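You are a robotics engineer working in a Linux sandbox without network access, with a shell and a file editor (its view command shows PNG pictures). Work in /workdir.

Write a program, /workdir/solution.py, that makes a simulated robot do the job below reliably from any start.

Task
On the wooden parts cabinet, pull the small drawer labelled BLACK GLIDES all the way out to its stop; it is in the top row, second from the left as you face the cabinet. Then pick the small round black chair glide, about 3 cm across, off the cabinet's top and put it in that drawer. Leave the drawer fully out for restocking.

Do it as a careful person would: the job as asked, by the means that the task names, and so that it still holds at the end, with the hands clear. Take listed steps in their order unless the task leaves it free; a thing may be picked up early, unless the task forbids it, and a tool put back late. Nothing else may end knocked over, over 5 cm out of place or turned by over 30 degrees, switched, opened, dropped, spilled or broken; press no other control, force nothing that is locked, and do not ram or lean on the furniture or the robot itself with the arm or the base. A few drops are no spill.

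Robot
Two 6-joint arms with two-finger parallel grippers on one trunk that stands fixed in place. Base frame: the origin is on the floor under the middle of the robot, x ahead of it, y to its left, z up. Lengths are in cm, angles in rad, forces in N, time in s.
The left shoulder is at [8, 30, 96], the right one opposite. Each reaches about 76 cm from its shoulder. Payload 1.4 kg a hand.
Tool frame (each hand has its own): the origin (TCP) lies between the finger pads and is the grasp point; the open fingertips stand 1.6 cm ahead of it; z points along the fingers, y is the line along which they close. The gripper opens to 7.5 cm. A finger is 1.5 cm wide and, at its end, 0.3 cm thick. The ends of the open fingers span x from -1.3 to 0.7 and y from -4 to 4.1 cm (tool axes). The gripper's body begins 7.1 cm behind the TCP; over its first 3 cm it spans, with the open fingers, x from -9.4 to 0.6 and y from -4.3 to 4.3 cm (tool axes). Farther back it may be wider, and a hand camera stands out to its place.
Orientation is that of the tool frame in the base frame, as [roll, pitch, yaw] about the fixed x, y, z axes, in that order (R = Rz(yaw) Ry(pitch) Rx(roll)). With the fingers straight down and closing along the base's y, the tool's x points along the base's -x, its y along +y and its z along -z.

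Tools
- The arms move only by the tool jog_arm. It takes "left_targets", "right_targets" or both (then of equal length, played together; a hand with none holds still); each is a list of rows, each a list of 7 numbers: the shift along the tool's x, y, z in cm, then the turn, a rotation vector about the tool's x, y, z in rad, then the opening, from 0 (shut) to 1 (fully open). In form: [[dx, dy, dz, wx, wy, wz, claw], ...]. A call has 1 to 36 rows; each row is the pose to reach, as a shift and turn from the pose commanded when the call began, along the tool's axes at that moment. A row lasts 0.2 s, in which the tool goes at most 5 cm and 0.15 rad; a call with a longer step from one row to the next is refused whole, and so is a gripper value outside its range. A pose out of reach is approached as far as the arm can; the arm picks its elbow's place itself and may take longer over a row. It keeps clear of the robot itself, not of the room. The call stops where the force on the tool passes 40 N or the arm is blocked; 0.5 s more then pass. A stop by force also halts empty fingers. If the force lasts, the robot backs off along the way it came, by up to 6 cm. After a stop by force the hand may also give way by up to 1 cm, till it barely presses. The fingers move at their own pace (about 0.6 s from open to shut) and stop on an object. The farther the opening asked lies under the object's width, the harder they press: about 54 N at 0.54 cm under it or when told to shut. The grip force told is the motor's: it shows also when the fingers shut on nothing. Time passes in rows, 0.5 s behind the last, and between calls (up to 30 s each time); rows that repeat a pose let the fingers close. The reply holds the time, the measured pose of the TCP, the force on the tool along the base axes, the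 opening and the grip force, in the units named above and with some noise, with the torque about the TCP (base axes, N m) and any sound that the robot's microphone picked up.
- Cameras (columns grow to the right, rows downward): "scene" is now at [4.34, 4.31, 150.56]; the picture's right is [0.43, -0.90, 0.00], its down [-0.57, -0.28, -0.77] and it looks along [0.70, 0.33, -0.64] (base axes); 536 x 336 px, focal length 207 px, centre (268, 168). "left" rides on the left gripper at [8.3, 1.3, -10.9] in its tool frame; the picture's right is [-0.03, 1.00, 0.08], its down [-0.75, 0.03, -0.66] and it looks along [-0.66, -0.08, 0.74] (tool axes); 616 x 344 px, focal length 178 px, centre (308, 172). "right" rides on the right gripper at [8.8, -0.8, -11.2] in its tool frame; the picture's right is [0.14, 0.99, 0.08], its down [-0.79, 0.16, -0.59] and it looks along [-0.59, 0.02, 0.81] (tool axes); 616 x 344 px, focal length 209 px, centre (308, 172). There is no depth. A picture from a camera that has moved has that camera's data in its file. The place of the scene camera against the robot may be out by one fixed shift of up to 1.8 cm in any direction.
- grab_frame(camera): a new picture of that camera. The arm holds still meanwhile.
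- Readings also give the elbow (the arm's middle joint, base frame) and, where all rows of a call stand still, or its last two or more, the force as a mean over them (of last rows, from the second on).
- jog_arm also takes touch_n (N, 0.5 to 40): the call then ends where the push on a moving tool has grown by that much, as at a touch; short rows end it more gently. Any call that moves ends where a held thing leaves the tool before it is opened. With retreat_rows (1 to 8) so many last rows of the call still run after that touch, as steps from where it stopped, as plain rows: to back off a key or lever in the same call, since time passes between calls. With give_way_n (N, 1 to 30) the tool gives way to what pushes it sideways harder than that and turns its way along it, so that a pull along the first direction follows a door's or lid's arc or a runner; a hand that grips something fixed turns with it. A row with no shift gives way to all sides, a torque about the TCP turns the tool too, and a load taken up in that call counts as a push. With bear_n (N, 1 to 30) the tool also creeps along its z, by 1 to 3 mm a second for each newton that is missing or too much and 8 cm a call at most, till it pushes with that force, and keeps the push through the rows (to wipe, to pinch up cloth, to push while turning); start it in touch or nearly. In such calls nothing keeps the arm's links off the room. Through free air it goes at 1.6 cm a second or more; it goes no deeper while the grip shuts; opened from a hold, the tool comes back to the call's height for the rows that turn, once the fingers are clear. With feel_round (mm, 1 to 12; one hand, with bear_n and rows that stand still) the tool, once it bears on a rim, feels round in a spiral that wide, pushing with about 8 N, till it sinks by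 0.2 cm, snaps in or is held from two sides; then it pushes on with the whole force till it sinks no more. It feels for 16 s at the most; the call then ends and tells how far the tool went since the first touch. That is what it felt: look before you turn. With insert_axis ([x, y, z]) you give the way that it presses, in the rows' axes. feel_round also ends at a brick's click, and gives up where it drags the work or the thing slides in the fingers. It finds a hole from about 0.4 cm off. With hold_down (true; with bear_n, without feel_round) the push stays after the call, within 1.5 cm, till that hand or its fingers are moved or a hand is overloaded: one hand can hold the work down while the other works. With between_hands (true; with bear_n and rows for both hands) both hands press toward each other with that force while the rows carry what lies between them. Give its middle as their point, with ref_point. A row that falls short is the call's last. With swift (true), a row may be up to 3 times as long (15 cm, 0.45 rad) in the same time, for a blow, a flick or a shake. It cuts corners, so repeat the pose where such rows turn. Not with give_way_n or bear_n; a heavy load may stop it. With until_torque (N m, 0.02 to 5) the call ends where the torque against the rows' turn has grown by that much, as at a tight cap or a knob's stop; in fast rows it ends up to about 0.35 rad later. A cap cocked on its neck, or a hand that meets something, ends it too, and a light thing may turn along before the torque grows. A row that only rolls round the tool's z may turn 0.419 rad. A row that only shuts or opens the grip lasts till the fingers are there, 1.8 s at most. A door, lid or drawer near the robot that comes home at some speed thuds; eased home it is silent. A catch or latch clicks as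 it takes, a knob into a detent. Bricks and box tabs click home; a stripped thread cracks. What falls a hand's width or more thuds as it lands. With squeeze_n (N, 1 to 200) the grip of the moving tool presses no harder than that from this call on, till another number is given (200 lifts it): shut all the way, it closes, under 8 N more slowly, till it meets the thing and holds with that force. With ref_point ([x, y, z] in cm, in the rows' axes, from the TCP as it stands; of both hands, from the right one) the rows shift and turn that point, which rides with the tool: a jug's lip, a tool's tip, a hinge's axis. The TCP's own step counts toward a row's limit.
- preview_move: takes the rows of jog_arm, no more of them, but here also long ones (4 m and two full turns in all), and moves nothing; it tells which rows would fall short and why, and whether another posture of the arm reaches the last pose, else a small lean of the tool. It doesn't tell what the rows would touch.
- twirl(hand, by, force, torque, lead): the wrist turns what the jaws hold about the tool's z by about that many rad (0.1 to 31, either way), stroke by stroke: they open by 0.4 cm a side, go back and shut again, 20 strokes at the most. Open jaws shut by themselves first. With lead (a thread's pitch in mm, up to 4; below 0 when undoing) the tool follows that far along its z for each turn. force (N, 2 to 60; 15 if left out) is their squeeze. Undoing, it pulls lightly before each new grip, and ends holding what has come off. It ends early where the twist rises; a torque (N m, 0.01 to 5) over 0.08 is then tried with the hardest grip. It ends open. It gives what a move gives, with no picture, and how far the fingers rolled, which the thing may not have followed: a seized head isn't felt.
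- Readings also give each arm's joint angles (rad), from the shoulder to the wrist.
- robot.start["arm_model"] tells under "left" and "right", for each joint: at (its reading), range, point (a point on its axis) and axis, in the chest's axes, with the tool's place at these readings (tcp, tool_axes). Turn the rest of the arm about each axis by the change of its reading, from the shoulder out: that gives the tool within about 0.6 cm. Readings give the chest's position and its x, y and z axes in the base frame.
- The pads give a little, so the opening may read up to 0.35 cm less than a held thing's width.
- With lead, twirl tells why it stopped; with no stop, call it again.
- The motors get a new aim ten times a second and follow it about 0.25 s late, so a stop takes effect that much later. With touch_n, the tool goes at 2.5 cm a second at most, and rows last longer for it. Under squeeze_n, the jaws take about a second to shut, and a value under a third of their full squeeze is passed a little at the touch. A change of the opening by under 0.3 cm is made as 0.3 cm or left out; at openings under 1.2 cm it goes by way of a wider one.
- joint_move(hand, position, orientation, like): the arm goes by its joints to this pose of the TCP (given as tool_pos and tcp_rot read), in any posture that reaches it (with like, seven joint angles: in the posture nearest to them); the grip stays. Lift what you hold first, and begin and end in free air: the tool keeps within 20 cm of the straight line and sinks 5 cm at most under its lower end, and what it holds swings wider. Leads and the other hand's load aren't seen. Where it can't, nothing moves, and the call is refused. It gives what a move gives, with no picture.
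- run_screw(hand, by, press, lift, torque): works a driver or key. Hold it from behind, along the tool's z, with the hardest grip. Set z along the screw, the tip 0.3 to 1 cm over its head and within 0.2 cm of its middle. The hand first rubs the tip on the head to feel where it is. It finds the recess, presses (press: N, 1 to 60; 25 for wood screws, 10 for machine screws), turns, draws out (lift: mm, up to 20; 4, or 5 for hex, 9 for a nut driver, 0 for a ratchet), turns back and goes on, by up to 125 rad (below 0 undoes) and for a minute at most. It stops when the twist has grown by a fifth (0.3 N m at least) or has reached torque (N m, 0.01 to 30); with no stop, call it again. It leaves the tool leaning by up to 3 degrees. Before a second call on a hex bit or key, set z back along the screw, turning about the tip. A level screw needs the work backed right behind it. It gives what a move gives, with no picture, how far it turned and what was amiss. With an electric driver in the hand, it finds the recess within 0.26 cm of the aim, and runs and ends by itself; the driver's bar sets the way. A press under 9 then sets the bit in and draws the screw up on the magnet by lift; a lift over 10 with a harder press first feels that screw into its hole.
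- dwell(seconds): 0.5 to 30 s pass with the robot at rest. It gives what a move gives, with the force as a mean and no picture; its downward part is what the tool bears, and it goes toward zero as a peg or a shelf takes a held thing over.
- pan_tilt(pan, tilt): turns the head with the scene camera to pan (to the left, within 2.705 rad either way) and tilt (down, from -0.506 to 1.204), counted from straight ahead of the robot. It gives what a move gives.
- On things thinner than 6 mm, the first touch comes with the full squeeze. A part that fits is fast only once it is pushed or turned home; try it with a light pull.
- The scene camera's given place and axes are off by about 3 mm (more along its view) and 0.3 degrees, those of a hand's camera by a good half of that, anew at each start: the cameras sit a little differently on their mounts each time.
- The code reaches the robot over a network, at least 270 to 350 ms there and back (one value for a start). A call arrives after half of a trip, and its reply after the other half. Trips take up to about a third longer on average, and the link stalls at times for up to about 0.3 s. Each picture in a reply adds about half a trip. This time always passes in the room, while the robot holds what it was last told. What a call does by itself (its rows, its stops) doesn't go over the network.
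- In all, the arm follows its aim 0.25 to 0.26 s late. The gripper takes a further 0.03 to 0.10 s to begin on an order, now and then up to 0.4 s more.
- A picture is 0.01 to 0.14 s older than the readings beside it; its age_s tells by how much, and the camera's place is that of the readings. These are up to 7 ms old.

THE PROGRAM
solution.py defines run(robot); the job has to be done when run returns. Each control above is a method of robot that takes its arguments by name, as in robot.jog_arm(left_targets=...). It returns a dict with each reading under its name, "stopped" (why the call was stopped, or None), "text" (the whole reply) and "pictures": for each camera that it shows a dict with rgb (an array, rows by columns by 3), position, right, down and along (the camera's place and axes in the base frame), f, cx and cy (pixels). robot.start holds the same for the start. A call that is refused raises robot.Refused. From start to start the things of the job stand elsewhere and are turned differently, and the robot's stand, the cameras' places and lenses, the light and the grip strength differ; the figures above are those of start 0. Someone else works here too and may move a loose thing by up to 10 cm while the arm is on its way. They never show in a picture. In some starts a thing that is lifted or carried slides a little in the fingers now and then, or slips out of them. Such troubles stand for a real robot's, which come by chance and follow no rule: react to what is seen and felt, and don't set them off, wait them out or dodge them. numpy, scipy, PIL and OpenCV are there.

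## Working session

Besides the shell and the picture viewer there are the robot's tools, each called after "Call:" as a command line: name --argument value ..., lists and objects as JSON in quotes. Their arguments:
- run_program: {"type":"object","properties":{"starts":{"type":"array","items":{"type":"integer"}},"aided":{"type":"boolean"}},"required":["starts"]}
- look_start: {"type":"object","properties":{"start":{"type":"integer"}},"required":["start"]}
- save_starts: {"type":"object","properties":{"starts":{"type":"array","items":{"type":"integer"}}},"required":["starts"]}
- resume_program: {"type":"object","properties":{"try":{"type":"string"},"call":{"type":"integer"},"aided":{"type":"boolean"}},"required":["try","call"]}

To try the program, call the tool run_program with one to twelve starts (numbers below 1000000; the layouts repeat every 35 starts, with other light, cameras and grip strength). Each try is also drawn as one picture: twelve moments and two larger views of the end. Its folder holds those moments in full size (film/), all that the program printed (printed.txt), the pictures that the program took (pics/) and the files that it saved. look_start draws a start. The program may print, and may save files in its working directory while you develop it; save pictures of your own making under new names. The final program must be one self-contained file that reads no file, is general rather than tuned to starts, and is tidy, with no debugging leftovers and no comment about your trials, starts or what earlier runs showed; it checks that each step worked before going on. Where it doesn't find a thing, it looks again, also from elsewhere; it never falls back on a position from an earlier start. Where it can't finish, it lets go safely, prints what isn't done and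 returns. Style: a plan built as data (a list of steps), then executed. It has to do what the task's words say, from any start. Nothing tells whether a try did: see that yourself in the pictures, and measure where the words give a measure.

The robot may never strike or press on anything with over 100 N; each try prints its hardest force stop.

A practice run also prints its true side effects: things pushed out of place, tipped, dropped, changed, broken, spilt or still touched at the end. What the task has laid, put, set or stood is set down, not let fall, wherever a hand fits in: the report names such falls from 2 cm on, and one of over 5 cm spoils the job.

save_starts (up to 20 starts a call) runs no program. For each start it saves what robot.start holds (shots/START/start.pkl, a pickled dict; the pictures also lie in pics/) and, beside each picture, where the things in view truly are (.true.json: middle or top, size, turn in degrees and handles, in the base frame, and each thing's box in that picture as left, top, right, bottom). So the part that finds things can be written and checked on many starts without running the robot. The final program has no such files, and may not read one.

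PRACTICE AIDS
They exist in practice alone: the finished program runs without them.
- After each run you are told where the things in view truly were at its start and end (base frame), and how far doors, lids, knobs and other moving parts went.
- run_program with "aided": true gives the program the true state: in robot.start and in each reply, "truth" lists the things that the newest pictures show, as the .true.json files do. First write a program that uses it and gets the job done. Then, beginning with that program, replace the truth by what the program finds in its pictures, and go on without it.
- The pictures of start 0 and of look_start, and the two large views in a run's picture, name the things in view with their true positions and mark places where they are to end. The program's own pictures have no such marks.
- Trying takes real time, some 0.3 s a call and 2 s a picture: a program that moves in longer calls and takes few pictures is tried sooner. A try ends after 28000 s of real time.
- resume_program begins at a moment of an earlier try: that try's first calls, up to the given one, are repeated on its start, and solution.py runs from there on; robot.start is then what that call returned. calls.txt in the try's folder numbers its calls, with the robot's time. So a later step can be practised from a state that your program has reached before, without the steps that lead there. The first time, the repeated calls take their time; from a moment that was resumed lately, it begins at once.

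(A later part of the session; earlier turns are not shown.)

View /workdir/pics/a.png

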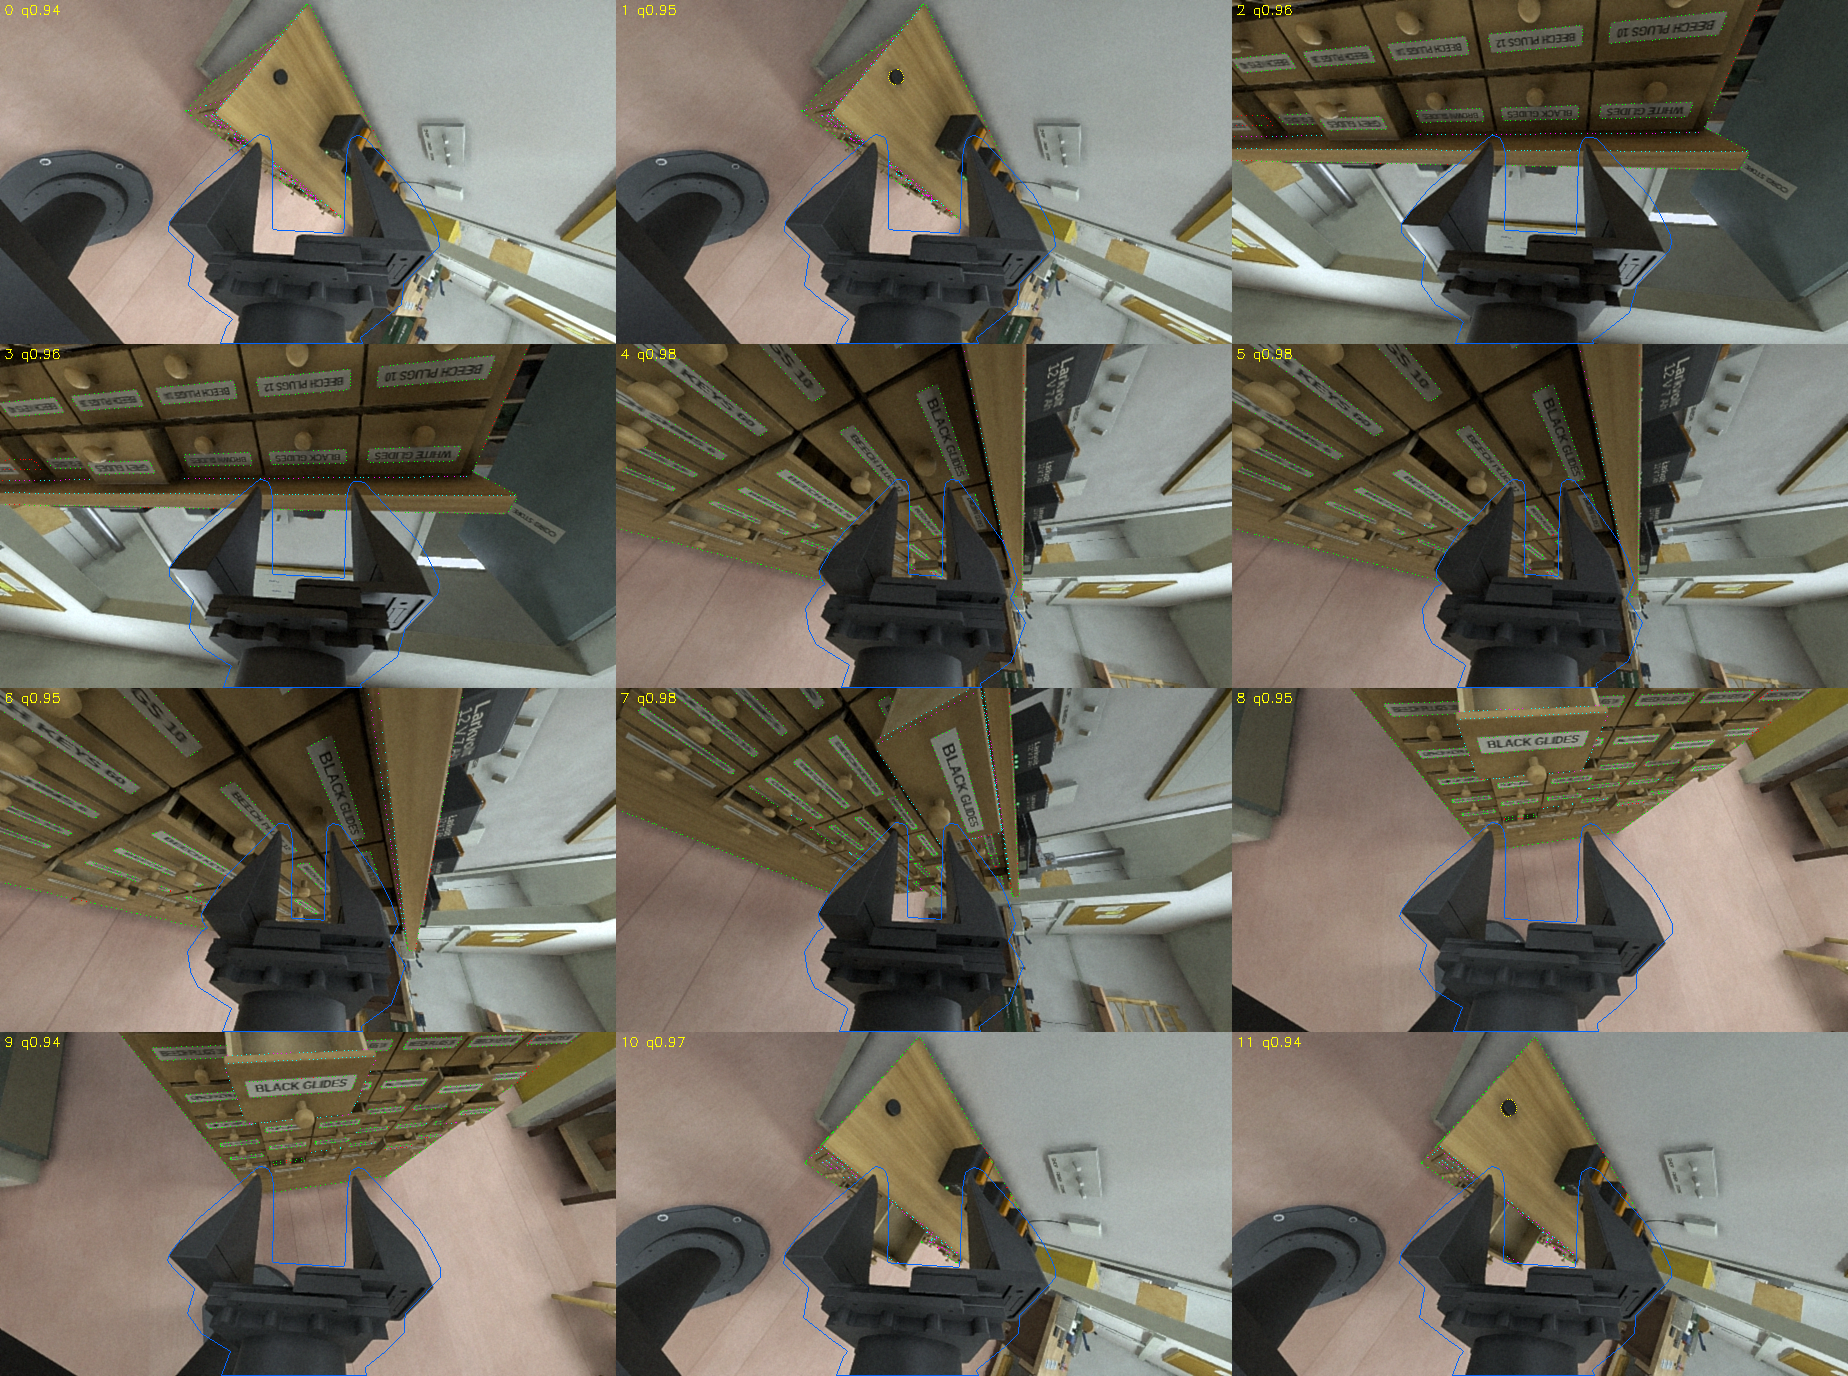

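```bash
cd /workdir/dev && wc -l p*.py lib.py dbg.py && cat p1_geom.py p2_arm.py p3_room.py
```

```text
   77 p1_geom.py
  100 p2_arm.py
  169 p3_room.py
  299 p4_see.py
   51 p5_path.py
  223 p6_robot.py
  147 p7_choose.py
  219 p8_job.py
   70 lib.py
   45 dbg.py
 1400 total
import copy
from collections import namedtuple

import cv2
import numpy as np
from scipy import ndimage, optimize
from scipy.spatial.transform import Rotation

X, Y, Z = np.eye(3)
RNG = np.random.default_rng(0)


class Failed(Exception):
    """A step could not be done."""


# ---------------------------------------------------------------- geometry

def unit(v):
    v = np.asarray(v, float)
    return v / np.maximum(np.linalg.norm(v, axis=-1, keepdims=True), 1e-12)


def pose(R=np.eye(3), p=(0, 0, 0)):
    R, p = np.asarray(R, float), np.asarray(p, float)
    T = np.zeros(np.broadcast_shapes(R.shape[:-2], p.shape[:-1]) + (4, 4))
    T[..., :3, :3], T[..., :3, 3], T[..., 3, 3] = R, p, 1
    return T


def shift(*p):
    return pose(p=p[0] if len(p) == 1 else p)


def inv(T):
    return np.linalg.inv(T)


def apply(T, points):
    """Points (n, 3) or one point through a pose or a stack of poses."""
    points = np.asarray(points, float)
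    if points.ndim == 1:
        return T[..., :3, :3] @ points + T[..., :3, 3]
    return points @ np.swapaxes(T[..., :3, :3], -1, -2) + T[..., None, :3, 3]


def turn(axis, angle):
    """Rotation matrices about one axis."""
    K = np.cross(np.eye(3), unit(axis))
    angle = np.asarray(angle, float)[..., None, None]
    return np.eye(3) + np.sin(angle) * K + (1 - np.cos(angle)) * (K @ K)


def rotvec(T):
    return Rotation.from_matrix(T[..., :3, :3]).as_rotvec()


def twist(v):
    """The pose of a shift and a rotation vector."""
    return pose(Rotation.from_rotvec(v[..., 3:]).as_matrix(), v[..., :3])


def angle_about(axis, a, b):
    """The turn about an axis that brings direction a to b."""
    along = (a @ axis) * (b @ axis)
    return np.arctan2(np.cross(a, b) @ axis, (a * b).sum(-1) - along)


def wrap(a):
    return (a + np.pi) % (2 * np.pi) - np.pi


def grid(*axes):
    """All combinations of the values, one array an axis."""
    return [m.ravel() for m in np.meshgrid(*axes, indexing="ij")]


# ---------------------------------------------------------------- the arm's model

JOINTS = [0, 1, 3, 4, 5, 6]
FULL_OPEN = 7.5
PAD = np.array([-0.4, 0.0, 0.6])
TRUNK = [((-7, 16.8), (-42.5, 42.5), (79, 87)), ((-8, 8), (-8, 8), (0, 79)),
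         ((-3.5, 3.5), (-3.5, 3.5), (87, 138)), ((-12, 12), (-12, 12), (138, 170))]


def beads(a, b, n):
    """Spheres (x, y, z, radius) strung from a to b."""
    return np.linspace(np.asarray(a, float), np.asarray(b, float), n)


def finger_spheres():
    """The rim of one finger, its pad at y = 0: a straight front and a back that widens like a ramp."""
    rim = np.array([[0.4, -6.4], [0.4, 1.35], [-0.8, 1.35], [-5.4, -2.8], [-7.4, -4.0], [-9.2, -4.6], [-9.2, -6.4]])
    run = np.r_[0, np.cumsum(np.linalg.norm(np.diff(rim, axis=0), axis=1))]
    at = np.r_[np.linspace(0, run[1], 8), np.linspace(run[2], run[5], 11), run[6]]
    x, z = np.interp(at, run, rim[:, 0]), np.interp(at, run, rim[:, 1])
    thick = np.interp(z, [-4.5, 1.35], [2.0, 0.1])
    return np.vstack([np.c_[x, y, z, np.full(len(x), 0.25)] for y in (np.full(len(x), 0.2), thick)])


FINGER = finger_spheres()


class ArmModel:
    """Kinematics of one arm, and its shape as spheres."""

    def __init__(self, data, chest, camera):
        self.at = np.array(data["at"])[JOINTS]
        self.low, self.high = np.array(data["range"])[JOINTS].T
        self.point = apply(chest, np.array(data["point"])[JOINTS])
        self.axis = unit(np.array(data["axis"])[JOINTS] @ chest[:3, :3].T)
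        axes = Rotation.from_matrix(np.array(data["tool_axes"]).T).as_matrix()
        self.tool = chest @ pose(axes, data["tcp"])
        p, a = self.point, self.axis
        self.wrist = p[4] + a[4] * ((p[5] - p[4]) @ a[4])
        self.low[2] = self.at[2] - angle_about(a[1], p[2] - p[1], p[3] - p[2]) + 0.15
        self.camera = camera

    def links(self, q):
        T, out = np.eye(4), []
        for k in range(6):
            R = turn(self.axis[k], np.asarray(q)[..., k] - self.at[k])
            T = T @ pose(R, self.point[k] - R @ self.point[k])
            out.append(T)
        return out

    def forward(self, q):
        return self.links(q)[5] @ self.tool

    def inverse(self, T):
        """Joint angles for tool poses, and how far (rad) they stay inside their ranges."""
        p, a = self.point, self.axis
        D = T @ inv(self.tool)
        wrist = apply(D, self.wrist)
        d0 = angle_about(a[0], np.cross(a[1], Z), wrist - p[0])
        back = turn(a[0], -d0)
        R = back @ D[..., :3, :3]
        wrist = (back @ (wrist - p[0])[..., None])[..., 0] + p[0]
        roll_axis = R @ a[5]
        sense = np.sign(np.cross(a[4], a[5]) @ a[1])
        d4 = sense * (np.arcsin(np.clip(roll_axis @ a[1], -1, 1)) - np.arcsin(a[5] @ a[1]))
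        pitch = angle_about(a[1], turn(a[4], d4) @ a[5], roll_axis)
        flange = turn(a[1], pitch) @ turn(a[4], d4)
        d5 = angle_about(a[5], a[4], np.swapaxes(flange, -1, -2) @ R @ a[4])
        reach = wrist - turn(a[1], pitch) @ (self.wrist - p[3]) - p[1]
        upper, fore = p[2] - p[1], p[3] - p[2]
        lu, lf = np.linalg.norm(upper), np.linalg.norm(fore)
        bend = ((reach ** 2).sum(-1) - lu ** 2 - lf ** 2) / (2 * lu * lf)
        d2 = np.arccos(np.clip(bend, -1, 1)) - angle_about(a[1], upper, fore)
        d1 = angle_about(a[1], upper + turn(a[1], d2) @ fore, reach)
        middle = (self.low + self.high) / 2
        q = middle + wrap(self.at + np.stack([d0, d1, d2, pitch - d1 - d2, d4, d5], -1) - middle)
        return q, np.minimum(q - self.low, self.high - q).min(-1)

    def hand_parts(self, opening):
        """The hand in the tool frame: two fingers, their rails, the motor and the camera."""
        eye = apply(self.camera, -1.1 * Z) * [1, 0, 1]
        finger = FINGER + [0, opening / 2, 0, 0]
        rails = [beads([x, -3.1, -7.8, 1.2], [x, 3.1, -7.8, 1.2], 5) for x in (-0.4, -3.0, -5.8, -8.4)]
        return [finger, finger * [1, -1, 1, 1], np.vstack(rails),
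                beads([-4.9, 0, -10.5, 3.4], [-4.4, 0, -17, 3.4], 4),
                np.vstack([beads([-0.5, 0, -11.8, 0.9], np.r_[eye, 0.9], 7), np.r_[eye, 2.0]])]

    def spheres(self, q, opening, truly=lambda tool: tool):
        """Middles and radii of the spheres of hand and arm at these joint angles."""
        p, links = self.point, self.links(q)
        crook = p[2] + 6.0 * turn(self.axis[1], -1.33) @ unit(p[3] - p[2])
        motor = p[4] + 0.25 * (p[4] - self.wrist)
        parts = [(truly(links[5] @ self.tool), np.vstack(self.hand_parts(opening))),
                 (links[3], beads(np.r_[p[3], 4.4], np.r_[motor, 4.0], 3)),
                 (links[2], beads(np.r_[crook, 4.4], np.r_[p[3], 3.6], 7)),
                 (links[1], beads(np.r_[p[2], 5.6], np.r_[(p[2] + 2 * p[1]) / 3, 4.2], 5))]
        return (np.concatenate([apply(T, s[:, :3]) for T, s in parts], -2),
                np.concatenate([s[:, 3] for _, s in parts]))


# ---------------------------------------------------------------- the cabinet's model
# Cabinet frame: x to the right as one faces it, y into it, z up. The origin lies on
# the top, over the knob of the wanted drawer when that is shut.

TOP_X, TOP_Y, TOP_Z = (-24.0, 66.0), (-3.15, 26.85), (-2.35, 0.0)
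BODY_X, BODY_Y, HEIGHT = (-22.55, 64.55), (2.8, 26.85), 95.3
PITCH = np.array([14.0, 0.0, -8.5])
DRAWERS = [(column, row) for row in range(6) for column in range(-1, 5)]
WANTED = DRAWERS.index((0, 0))
FRONT_X, FRONT_Y, FRONT_Z = (-6.8, 6.8), (2.0, 2.8), (-10.55, -3.0)
LABEL_X, LABEL_Z = (-5.55, 5.55), (-6.65, -4.8)
INNER_X, FLOOR_Z, RIM_Z = (-6.15, 6.15), -10.07, -3.5
KNOB = np.array([0.0, 0.0, -8.27])
KNOB_BOX = (-1.1, 1.1), (-0.7, 0.9), (-1.1, 1.1)
TRAVEL, AJAR = 16.4, 3.3
WALL_Y = 28.0
LEEWAY = 0.6
BATTERY_BODY, BATTERY_HEIGHT = 8.2, 10.1
WOOD, PAPER, OTHER = range(3)


class Boxes:
    """A set of boxes, to cast rays at and to keep clear of."""

    def __init__(self):
        self.poses, self.halves, self.stuff, self.drawer, self.outlined = [], [], [], [], []

    def add(self, xs, ys, zs, frame=np.eye(4), stuff=WOOD, drawer=-1, outlined=False):
        span = np.array([xs, ys, zs], float)
        self.poses.append(frame @ shift(span.mean(1)))
        self.halves.append(np.abs(span[:, 1] - span[:, 0]) / 2)
        self.stuff.append(stuff)
        self.drawer.append(drawer)
        self.outlined.append(outlined)
        return self

    def distance(self, points):
        """Signed distance of points from the nearest box."""
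        flat = points.reshape(-1, 3).T.astype(np.float32)
        nearest = np.full(flat.shape[1], np.inf, np.float32)
        for T, half in zip(np.float32(self.poses), np.float32(self.halves)):
            d = np.abs(T[:3, :3].T @ (flat - T[:3, 3:])) - half[:, None]
            nearest = np.minimum(nearest, np.sqrt((np.maximum(d, 0) ** 2).sum(0)) + np.minimum(d.max(0), 0))
        return nearest.reshape(points.shape[:-1])

    def cast(self, origin, rays):
        """For each ray: how far it goes, what it meets, and a number for the face that it meets."""
        depth, stuff, face = np.full(len(rays), np.inf), np.full(len(rays), OTHER), np.full(len(rays), -1)
        for k, (T, half) in enumerate(zip(self.poses, self.halves)):
            start, d = np.atleast_2d(origin - T[:3, 3]) @ T[:3, :3], T[:3, :3].T @ rays.T + 1e-12
            a, b = (-half - start).T / d, (half - start).T / d
            entries = np.minimum(a, b)
            enter = entries.max(0)
            hit = (enter <= np.maximum(a, b).min(0)) & (enter > 0) & (enter < depth)
            depth[hit], stuff[hit], face[hit] = enter[hit], self.stuff[k], 3 * k + entries[:, hit].argmax(0)
        return depth, stuff, face

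    def in_sight(self, origin, points):
        """Whether no box stands between the origin and each point."""
        origins, rays = np.broadcast_arrays(origin, points - origin)
        return self.cast(origins.reshape(-1, 3), rays.reshape(-1, 3))[0].reshape(rays.shape[:-1]) > 0.98

    def edges(self, spacing=0.4):
        """Points on the edges of the outlined boxes, their directions, edge numbers and drawers."""
        parts = []
        for k in np.flatnonzero(self.outlined):
            T, half = self.poses[k], self.halves[k]
            for axis in np.flatnonzero(half > 0.5):
                along = np.eye(3)[axis]
                n = int(2 * half[axis] / spacing) + 1
                steps = np.outer(np.linspace(0.4 - half[axis], half[axis] - 0.4, n), along)
                for corner in np.unique(CORNERS * half * (1 - along), axis=0):
                    parts.append((apply(T, corner + steps), np.tile(T[:3, axis], (n, 1)),
                                  np.full(n, len(parts)), np.full(n, self.drawer[k])))
        return [np.concatenate(column) for column in zip(*parts)]


CORNERS = np.array(grid([-1, 1], [-1, 1], [-1, 1])).T


class Clutter:
    """Where on the top batteries may stand: a map that pictures whittle down."""

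    CELL, CORNER = 0.25, np.array([TOP_X[0], TOP_Y[0]]) - 10

    def __init__(self):
        x, y = np.meshgrid(np.arange(self.CORNER[0], TOP_X[1] + 10, self.CELL),
                           np.arange(self.CORNER[1], TOP_Y[1] + 10, self.CELL))
        self.cells = np.stack([x, y, 0 * x], -1)
        self.keep((x > TOP_X[0]) & (x < TOP_X[1]) & (y > TOP_Y[0] - 2) & (y < TOP_Y[1]))

    def keep(self, taken):
        self.taken = taken
        outside, inside = (cv2.distanceTransform(np.uint8(m), cv2.DIST_L2, 5) for m in (~taken, taken))
        self.apart = self.CELL * (outside - inside)

    def carve(self, view, eye, solid):
        """Frees the cells over which the picture shows something else than a battery."""
        pixels = view.project(eye, self.cells[self.taken][:, None] + np.outer(np.linspace(0.4, BATTERY_BODY, 5), Z))
        row, column, shown = view.index(pixels)
        taken = self.taken.copy()
        taken[self.taken] = ~(shown & ~solid[row, column]).any(1)
        self.keep(ndimage.binary_opening(ndimage.binary_fill_holes(taken), iterations=2))

    def distance(self, points):
        on_map = np.clip(points[..., :2], self.CORNER, self.cells[-1, -1, :2])
        aside = sample(self.apart, (on_map - self.CORNER) / self.CELL) + np.abs(points[..., :2] - on_map).max(-1)
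        over = np.maximum(points[..., 2] - BATTERY_HEIGHT, -points[..., 2])
        return np.hypot(np.maximum(aside, 0), np.maximum(over, 0)) + np.minimum(np.maximum(aside, over), 0)


class Cabinet:
    """What is known of the cabinet: its frame in the base frame, how far its drawers are out, what stands on it."""

    def __init__(self, frame):
        self.frame = frame
        self.out = np.zeros(len(DRAWERS))
        self.seen = np.zeros(len(DRAWERS), bool)
        self.clutter = Clutter()

    def drawer_frame(self, k):
        column, row = DRAWERS[k]
        return shift(PITCH * [column, 0, row] - self.out[k] * Y)

    def looks(self):
        """The boxes that a camera sees."""
        boxes = Boxes().add(TOP_X, TOP_Y, TOP_Z, outlined=True)
        boxes.add(BODY_X, BODY_Y, (-HEIGHT, TOP_Z[0]), outlined=True)
        for k in range(len(DRAWERS)):
            frame = self.drawer_frame(k)
            boxes.add(LABEL_X, (FRONT_Y[0] - 0.01,) * 2, LABEL_Z, frame, PAPER, k, True)
            boxes.add(*KNOB_BOX, frame @ shift(KNOB))
            if k == WANTED:
                add_tray(boxes, self.out[k])
            else:
                boxes.add(FRONT_X, (FRONT_Y[0], 20), FRONT_Z, frame)
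        return boxes

    def solids(self, out):
        """The boxes to keep clear of, with the wanted drawer that far out.

        The faces that things lie on are lowered a little, since the fingertips go down to them.
        """
        boxes = Boxes().add(TOP_X, TOP_Y, (TOP_Z[0], -LEEWAY)).add(BODY_X, BODY_Y, (-HEIGHT, TOP_Z[0]))
        add_tray(boxes, out, FLOOR_Z - LEEWAY)
        for k, (column, row) in enumerate(DRAWERS):
            if k != WANTED and abs(column) <= 1 and row <= 1:
                frame = shift(PITCH * [column, 0, row] - (self.out[k] if self.seen[k] else AJAR) * Y)
                boxes.add(FRONT_X, (FRONT_Y[0], 20), FRONT_Z, frame).add(*KNOB_BOX, frame @ shift(KNOB))
        knobs = (KNOB_BOX[1][0] - AJAR, BODY_Y[1])
        boxes.add(BODY_X, knobs, (-HEIGHT, FRONT_Z[1] + 2 * PITCH[2]))
        boxes.add((2 * PITCH[0] + FRONT_X[0], BODY_X[1]), knobs, (-HEIGHT, FRONT_Z[1]))
        boxes.add((-300, 300), (WALL_Y, WALL_Y + 60), (-HEIGHT, 150))
        boxes.add((-40, TOP_X[0] - 3), (TOP_Y[1], WALL_Y + 5), (-HEIGHT, 150))
        boxes.add((5, 90), (WALL_Y - 5, WALL_Y + 5), (20, 150))
        for part in TRUNK:
            boxes.add(*part, inv(self.frame))
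        return boxes


def add_tray(boxes, out, floor=FLOOR_Z):
    """The wanted drawer, as a front, a floor and two sides."""
    frame, length = shift(-out * Y), (FRONT_Y[1], FRONT_Y[1] + 20)
    boxes.add(FRONT_X, FRONT_Y, FRONT_Z, frame, drawer=WANTED, outlined=out > 8)
    boxes.add(INNER_X, length, (floor - 0.4, floor), frame)
    for side in (-1, 1):
        boxes.add(side * (INNER_X[1] + np.array([0, 0.4])), length, (FLOOR_Z - 0.4, RIM_Z), frame)
```

```bash
cd /workdir/dev && cat p4_see.py p5_path.py
```

```text
# ---------------------------------------------------------------- seeing

BINS = 16
BALL = unit(np.array(grid([-1, 0, 1], [-1, 0, 1], [-1, 0, 1])).T)


def camera_pose(picture):
    axes = Rotation.from_matrix(np.array([picture[k] for k in ("right", "down", "along")]).T)
    return pose(axes.as_matrix(), picture["position"])


def sample(image, pixels):
    """Values of an image between its pixels."""
    return ndimage.map_coordinates(image, [pixels[..., 1], pixels[..., 0]], order=1, mode="nearest")


class View:
    """One picture. Its tint (red over blue) tells wood from labels, wall, floor and dark things."""

    def __init__(self, picture, parts):
        self.rgb = np.asarray(picture["rgb"], np.float32)
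        self.pose = camera_pose(picture)
        self.f, self.centre = picture["f"], np.array([picture["cx"], picture["cy"]]) - 0.5
        self.size = np.array(self.rgb.shape[1::-1])
        self.tint = cv2.GaussianBlur(np.log((self.rgb[..., 0] + 12) / (self.rgb[..., 2] + 12)), (0, 0), 0.9)
        self.light = cv2.GaussianBlur(np.log(self.rgb.mean(2) + 25), (0, 0), 0.9)
        self.red = cv2.GaussianBlur(self.rgb[..., 0], (0, 0), 0.6)
        self.hidden = self.cover(parts)
        self.edge_distance = np.array([self.distances(self.tint, True), self.distances(self.light, False)])

    def cover(self, parts):
        """The pixels behind the robot's parts, each given as spheres in the base frame."""
        mask = np.zeros(self.rgb.shape[:2], np.uint8)
        for part in parts:
            skin = apply(inv(self.pose), (part[:, None, :3] + part[:, None, 3:] * BALL).reshape(-1, 3))
            skin = skin[skin[:, 2] > 0.5]
            if len(skin) > 2:
                cv2.fillConvexPoly(mask, cv2.convexHull(np.int32(self.project(np.eye(4), skin).round())), 1)
        return mask > 0

    def distances(self, image, signed):
        """For each direction, every pixel's distance from the nearest edge that rises that way."""
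        gx, gy = (cv2.Sobel(image, cv2.CV_32F, 1 - k, k) / 8 for k in (0, 1))
        least = 1000 * max(0.012, 3 * np.median(np.hypot(gx, gy)))
        edge = (cv2.Canny(np.int16(1000 * gx), np.int16(1000 * gy), least, 1.6 * least, L2gradient=True) > 0)
        edge &= ~self.hidden
        heading, maps = np.arctan2(gy, gx), []
        for k in range(BINS):
            agree = np.cos(heading - 2 * np.pi * k / BINS)
            chosen = edge & ((agree if signed else np.abs(agree)) > 0.91)
            maps.append(np.minimum(cv2.distanceTransform(np.uint8(~chosen), cv2.DIST_L2, 3), 99))
        return maps

    def project(self, eye, points):
        """Pixels of points, for a camera at the pose (or poses) eye in the points' frame."""
        local = apply(inv(eye), points)
        return self.f * local[..., :2] / np.maximum(local[..., 2:], 1e-3) + self.centre

    def edge_normals(self, eye, points, along, toward):
        """Pixels of points on edges, and the edges' normals in the picture on the side of toward."""
        pixels = self.project(eye, points)
        normals = (self.project(eye, points + 0.1 * along) - pixels)[..., ::-1] * [10, -10]
        side = ((self.project(eye, points + 0.1 * toward) - pixels) * normals).sum(-1, keepdims=True)
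        return pixels, normals * np.sign(side)

    def rays(self, eye, pixels):
        flat = (np.asarray(pixels, float) - self.centre) / self.f
        return unit(np.concatenate([flat, np.ones_like(flat[..., :1])], -1)) @ eye[:3, :3].T

    def index(self, pixels):
        """Row and column of pixels, and whether the picture shows the room there."""
        clipped = np.clip(pixels, 2, self.size - 3)
        column, row = np.moveaxis(np.int32(clipped + 0.5), -1, 0)
        return row, column, (clipped == pixels).all(-1) & ~self.hidden[row, column]

    def nearness(self, pixels, normals, crease, width, unseen=0.0):
        """1 on an edge with that normal, falling off over the given width."""
        row, column, shown = self.index(pixels)
        bins = np.int32(np.rint(np.arctan2(normals[..., 1], normals[..., 0]) * BINS / (2 * np.pi))) % BINS
        away = self.edge_distance[np.int32(crease), bins, row, column]
        return np.where(shown, 1 / (1 + (away / width) ** 2), unseen)


class Outline:
    """The model's edges that a camera should see, with normals that point to the wooden side."""

    def __init__(self, view, eye, boxes, border=0):
        points, along, edge, drawer = boxes.edges()
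        pixels = view.project(eye, points)
        keep = np.flatnonzero(((pixels > -border) & (pixels < view.size + border)).all(1))
        keep = keep[np.unique(np.c_[edge[keep], pixels[keep] // 5], axis=0, return_index=True)[1]]
        points, along, drawer, pixels = points[keep], along[keep], drawer[keep], pixels[keep]
        normals = unit(view.project(eye, points + 0.01 * along) - pixels)[:, ::-1] * [1, -1]
        depth, stuff, face = map(np.array, zip(*[
            boxes.cast(eye[:3, 3], view.rays(eye, pixels + side * normals)) for side in (1.2, -1.2, 0)]))
        wooden = stuff[:2] == WOOD
        keep = (depth[2] > np.linalg.norm(points - eye[:3, 3], axis=1) - 0.15) & (face[0] != face[1])
        normals[wooden[1]] *= -1
        self.points, self.normals, self.drawer = points[keep], normals[keep], drawer[keep]
        self.crease = (wooden[0] == wooden[1])[keep]

    def match(self, view, pixels, reach):
        """The picture's edges next to these pixels, and a weight for each."""
        steps = np.arange(-reach - 1, reach + 1.1, 0.5)
        across = pixels[:, None] + steps[:, None] * self.normals[:, None]
        sideways = self.normals[:, None, ::-1] * [1, -1]
        tint, light = (np.gradient(np.mean([sample(image, across + k * sideways) for k in (-1.5, 0, 1.5)], 0),
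                                   0.5, axis=1) for image in (view.tint, view.light))
        rise = ndimage.gaussian_filter1d(np.where(self.crease[:, None], np.abs(light), tint), 1.0, axis=1)
        best = np.clip((rise * (1 - 0.3 * (steps / reach) ** 2)).argmax(1), 1, len(steps) - 2)
        before, peak, after = (rise[np.arange(len(rise)), best + k] for k in (-1, 0, 1))
        nudge = 0.25 * (after - before) / np.maximum(2 * peak - before - after, 1e-6)
        found = pixels + (steps[best] + np.clip(nudge, -1, 1))[:, None] * self.normals
        weight = np.clip(peak / 0.015 - 0.7, 0, 1) * (np.abs(nudge) < 1) * view.index(found)[2]
        return found, weight * np.where(self.crease, 0.5, 1)


def anneal(score, spread, widths, count=1200):
    """The offsets, about as wide as spread, that make score(offsets, width) greatest."""
    kept = np.zeros((1, len(spread)))
    for k, width in enumerate(widths):
        tries = kept[RNG.integers(len(kept), size=count)]
        tries = np.vstack([kept, tries + RNG.normal(size=tries.shape) * spread * 0.55 ** k])
        merit = score(tries, width) - 0.002 * ((tries / spread) ** 2).sum(1)
        kept = tries[np.argsort(-merit)[:25]]
    return kept[0]


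def label_merit(view, eye, k, outs, screens):
    """How well the picture shows a drawer's label at each of these openings."""
    across, up = np.linspace(*LABEL_X, 12)[1:-1], np.linspace(*LABEL_Z, 5)[1:-1]
    rim = np.array([(x, FRONT_Y[0], z, 0, 0, s) for z, s in zip(LABEL_Z, (-1, 1)) for x in across]
                   + [(x, FRONT_Y[0], z, s, 0, 0) for x, s in zip(LABEL_X, (-1, 1)) for z in up])
    column, row = DRAWERS[k]
    points, outward = rim[:, :3] + PITCH * [column, 0, row] - outs[:, None, None] * Y, rim[:, 3:]
    pixels, normals = view.edge_normals(eye, points, np.cross(outward, Y), outward)
    in_sight = screens.in_sight(eye[:3, 3], points) & (unit(points - eye[:3, 3])[..., 1] > 0.2)
    return np.where(in_sight, view.nearness(pixels, normals, 0, 1.5, 0.3), 0.3).mean(1)


def measure_drawers(view, eye, cabinet):
    """Slides each drawer along its runners to where the picture shows its label."""
    for k, out in enumerate(cabinet.out):
        screens = Boxes().add(TOP_X, TOP_Y, TOP_Z)
        if k != WANTED:
            add_tray(screens, cabinet.out[WANTED])
        outs = np.arange(max(0, out - 4), max(4, out + 1.5), 0.05)
        merit = label_merit(view, eye, k, outs, screens) + 0.06 * (outs == 0)
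        if merit.max() > 0.58:
            cabinet.out[k], cabinet.seen[k] = outs[merit > merit.max() - 0.01].mean(), True


def fit_eye(view, eye, cabinet, pivot, spread, widths):
    """Fits the camera's pose in the cabinet frame, from a guess that may be out by spread about pivot.

    The open drawers are fitted with it. Gives the pose, and the share of the model's edges that the picture bears out.
    """
    def moved(v):
        return shift(pivot) @ twist(v[..., :6]) @ shift(-pivot) @ eye

    outline = Outline(view, eye, cabinet.looks(), 20)
    if len(outline.points) < 40:
        return eye, 0.0
    few = slice(None, None, len(outline.points) // 350 + 1)
    slide = np.outer((outline.drawer[few] == WANTED) & (cabinet.out[WANTED] > 0), -Y)
    offsets = anneal(lambda tries, width: view.nearness(
        view.project(moved(tries), outline.points[few] + tries[:, 6, None, None] * slide),
        outline.normals[few], outline.crease[few], width, 0.4).mean(1), np.r_[spread, 0.5], widths)
    cabinet.out[WANTED] += offsets[6] * slide.any()
    for reach in (4, 2):
        measure_drawers(view, moved(offsets), cabinet)
        outline = Outline(view, moved(offsets), cabinet.looks())
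        found, weight = outline.match(view, view.project(moved(offsets), outline.points), reach)
        loose = np.intersect1d(np.flatnonzero(cabinet.out > 0), outline.drawer)
        belongs = outline.drawer[:, None] == loose
        offsets, scale = np.r_[offsets[:6], np.zeros(len(loose))], np.r_[spread, np.full(len(loose), 0.2)]

        def misses(v):
            points = outline.points - np.outer(belongs @ v[6:], Y)
            return ((view.project(moved(v), points) - found) * outline.normals).sum(1)

        for _ in range(4):
            trust = 0.5 * np.sqrt(weight) / (1 + (misses(offsets) * 3 / reach) ** 2)
            offsets = optimize.least_squares(lambda v: np.r_[trust * misses(v), v / scale], offsets,
                                             x_scale=scale, max_nfev=3).x
    cabinet.out[loose] += offsets[6:]
    row, column, shown = view.index(found)
    agree = (weight > 0.2) & (np.abs(misses(offsets)) < 1.2)
    shown &= ~outline.crease & (agree | (view.red[row, column] > 0.5 * np.median(view.red)))
    return moved(offsets), (agree & shown).sum() / max(shown.sum(), 50)


def cabinet_guesses(view, count=6):
    """Cabinet frames, within the arms' reach, whose silhouette fits the picture best."""
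    hull = Boxes().add(TOP_X, TOP_Y, TOP_Z, outlined=True).add(BODY_X, BODY_Y, (-HEIGHT, 0), outlined=True)
    points, along, edge, _ = hull.edges(6.0)
    keep = np.where(edge < 12, points[:, 2] > -0.1, points[:, 2] < -12)
    keep &= (edge < 12) | (np.arange(len(edge)) % 2 == 0)
    points, along, box = points[keep], along[keep], edge[keep] // 12
    faces = np.sign(points - np.array(hull.poses)[box, :3, 3]) * (1 - along)
    x, y = grid(np.arange(25, 100, 2.5), np.arange(-60, 80, 2.5))
    guesses = []
    for yaw in np.radians(np.arange(-180, 180, 3)):
        frames = pose(turn(Z, yaw), np.c_[x, y, np.full(len(x), HEIGHT)])
        eyes = inv(frames) @ view.pose
        in_room = eyes[:, 1, 3] < TOP_Y[1] - 10
        frames, eyes = frames[in_room], eyes[in_room]
        rim = (((eyes[:, None, :3, 3] - points) * faces > 0).sum(-1) == 1)
        pixels, normals = view.edge_normals(eyes, points, along, -faces)
        length = np.minimum(np.linalg.norm(normals, axis=-1) * (1 + box), 2.5)
        merit = ((view.nearness(pixels, normals, 0, 4.0, 0.3) - 0.35) * rim * length).sum(1)
        guesses += [(merit[k], frames[k]) for k in np.argsort(-merit)[:6]]
    chosen = []
    for _, frame in sorted(guesses, key=lambda guess: -guess[0]):
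        if all(np.abs(apply(frame, points) - apply(other, points)).max() > 7 for other in chosen):
            chosen.append(frame)
            if len(chosen) == count:
                break
    return chosen


def fit_cabinet(view, guess):
    """Brings a guess of the cabinet's frame in line with a picture of the head camera: quality and frame."""
    spread = [2.0, 2.0, 0.8, 0.004, 0.004, 0.04]
    eye, quality = fit_eye(view, inv(guess) @ view.pose, Cabinet(guess), 10 * X, spread, (4, 3, 2, 1.5))
    frame = view.pose @ inv(eye)
    return quality, pose(turn(Z, np.arctan2(frame[1, 0], frame[0, 0])), frame[:3, 3])


class Glide:
    """The glide as seen: the middle of its foot, and its radius."""

    RADIUS, HEIGHT = 1.36, 1.6
    SPOKES = turn(Z, np.arange(20) * np.pi / 10)[:, :, 0]

    def __init__(self, place, radius):
        self.place, self.radius = place, radius


def glide_outline(view, eye, places, radius):
    """Pixels round the outlines of glides at these places, and their outward normals."""
    rim = places[:, None] + np.reshape(radius, (-1, 1, 1)) * Glide.SPOKES
    rim = rim + Glide.HEIGHT * Z * (((eye[:3, 3] - rim) * Glide.SPOKES).sum(-1, keepdims=True) < 0)
    pixels, normals = view.edge_normals(eye, rim, np.cross(Glide.SPOKES, Z), Glide.SPOKES)
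    return pixels, unit(normals)


def glide_merit(view, eye, places, radius, reach):
    """How much each place looks like a black disc on a lighter ground, from 0 to 1."""
    pixels, normals = glide_outline(view, eye, places, radius)
    middle = pixels.mean(1, keepdims=True)
    outside, inside = (sample(view.red, pixels + side * reach * normals) for side in (1, -1))
    core = sample(view.red, (pixels + middle) / 2)
    step = np.clip(2 * (outside - np.maximum(inside, core)) / (outside + 10), 0, None)
    return np.where(view.index(pixels)[2], np.tanh(step), 0.15).mean(1)


def spot_glide(view, eye, xs, ys, z):
    """The glide on a level patch, or None."""
    x, y = grid(np.arange(*xs, 0.3), np.arange(*ys, 0.3))
    places = np.c_[x, y, np.full(len(x), z)]
    row, column, shown = view.index(view.project(eye, places + Glide.HEIGHT / 2 * Z))
    places = places[shown & black_things(view, eye)[row, column]]
    if not len(places):
        return None
    scale = view.f / np.linalg.norm(places.mean(0) - eye[:3, 3])
    merits = glide_merit(view, eye, places, Glide.RADIUS, 1 + 0.3 * scale)
    if merits.max() < 0.45:
        return None
    place = places[merits.argmax()]
    change = anneal(lambda tries, reach: glide_merit(
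        view, eye, place + tries * [1, 1, 0], Glide.RADIUS + tries[:, 2], reach),
        np.array([0.3, 0.3, 0.2]), (2.5, 2, 1.5, 1.5, 1.5), 300)
    return Glide(place + change * [1, 1, 0], Glide.RADIUS + change[2])


def wood_colour(view, eye, image):
    """The value that an image has on the lit wood of the top."""
    x, y = grid(np.arange(TOP_X[0], 20), np.arange(*TOP_Y))
    row, column, shown = view.index(view.project(eye, np.c_[x, y, 0 * x]))
    if shown.sum() < 10:
        raise Failed("the picture doesn't show the cabinet's top")
    row, column = row[shown], column[shown]
    warmth = view.tint[row, column] * view.red[row, column]
    return np.median(image[row, column][warmth >= np.percentile(warmth, 75)])


def black_things(view, eye):
    return (view.red < 0.6 * wood_colour(view, eye, view.red)) & (view.tint < 0.6 * wood_colour(view, eye, view.tint))


def batteries(view, eye):
    """The pixels that may show a battery: black, with an orange grip and small print."""
    orange = np.log(view.red + 12) - np.log(cv2.GaussianBlur(view.rgb[..., 1], (0, 0), 0.6) + 12)
    mask = black_things(view, eye) | (orange > wood_colour(view, eye, orange) + 0.2)
    mask = cv2.morphologyEx(np.uint8(mask), cv2.MORPH_CLOSE, np.ones((9, 9), np.uint8))
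    return ndimage.binary_dilation(mask)


# ---------------------------------------------------------------- paths

def joint_line(a, b, step=0.04):
    return np.linspace(a, b, int(np.abs(b - a).max() / step) + 2)


def find_path(arm, distance, start, goal, margin=4.0):
    """Joint angles that lead from start to goal in free air, or None."""
    ends, model, opening = np.array([start, goal]), arm.model, arm.width
    end_places, radii = arm.spheres(ends, opening)
    end_gaps = distance(end_places) - radii

    def free(a, b):
        places, _ = arm.spheres(joint_line(a, b), opening)
        away = np.linalg.norm(places[:, None] - end_places, axis=-1)
        needed = np.minimum(margin, (end_gaps - 0.15 + 0.15 * away).min(1))
        return bool((distance(places) - radii >= needed).all())

    def shorten(path):
        for _ in range(2):
            points = np.vstack([np.linspace(a, b, 5)[:-1] for a, b in zip(path, path[1:])] + [path[-1]])
            path, i = [points[0]], 0
            while i < len(points) - 1:
                i = next((j for j in range(len(points) - 1, i + 1, -1) if free(points[i], points[j])), i + 1)
                path.append(points[i])
            path.reverse()
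        return path

    if free(start, goal):
        return [start, goal]
    low = np.maximum(model.low + 0.12, ends.min(0) - 0.8)
    high = np.minimum(model.high - 0.12, ends.max(0) + 0.8)
    trees = [[[start]], [[goal]]]

    def nearest(tree, q):
        return min(tree, key=lambda branch: np.abs(branch[-1] - q).sum())

    for k in range(2500):
        mine, other = trees[k % 2], trees[1 - k % 2]
        q = RNG.uniform(low, high)
        branch = nearest(mine, q)
        q = branch[-1] + (q - branch[-1]) * min(1, RNG.uniform(0.15, 0.7) / np.abs(q - branch[-1]).max())
        if free(branch[-1], q):
            mine.append(branch + [q])
            meet = nearest(other, q)
            if free(q, meet[-1]):
                path = mine[-1] + meet[::-1]
                return shorten(path[::-1] if k % 2 else path)
    return None
```

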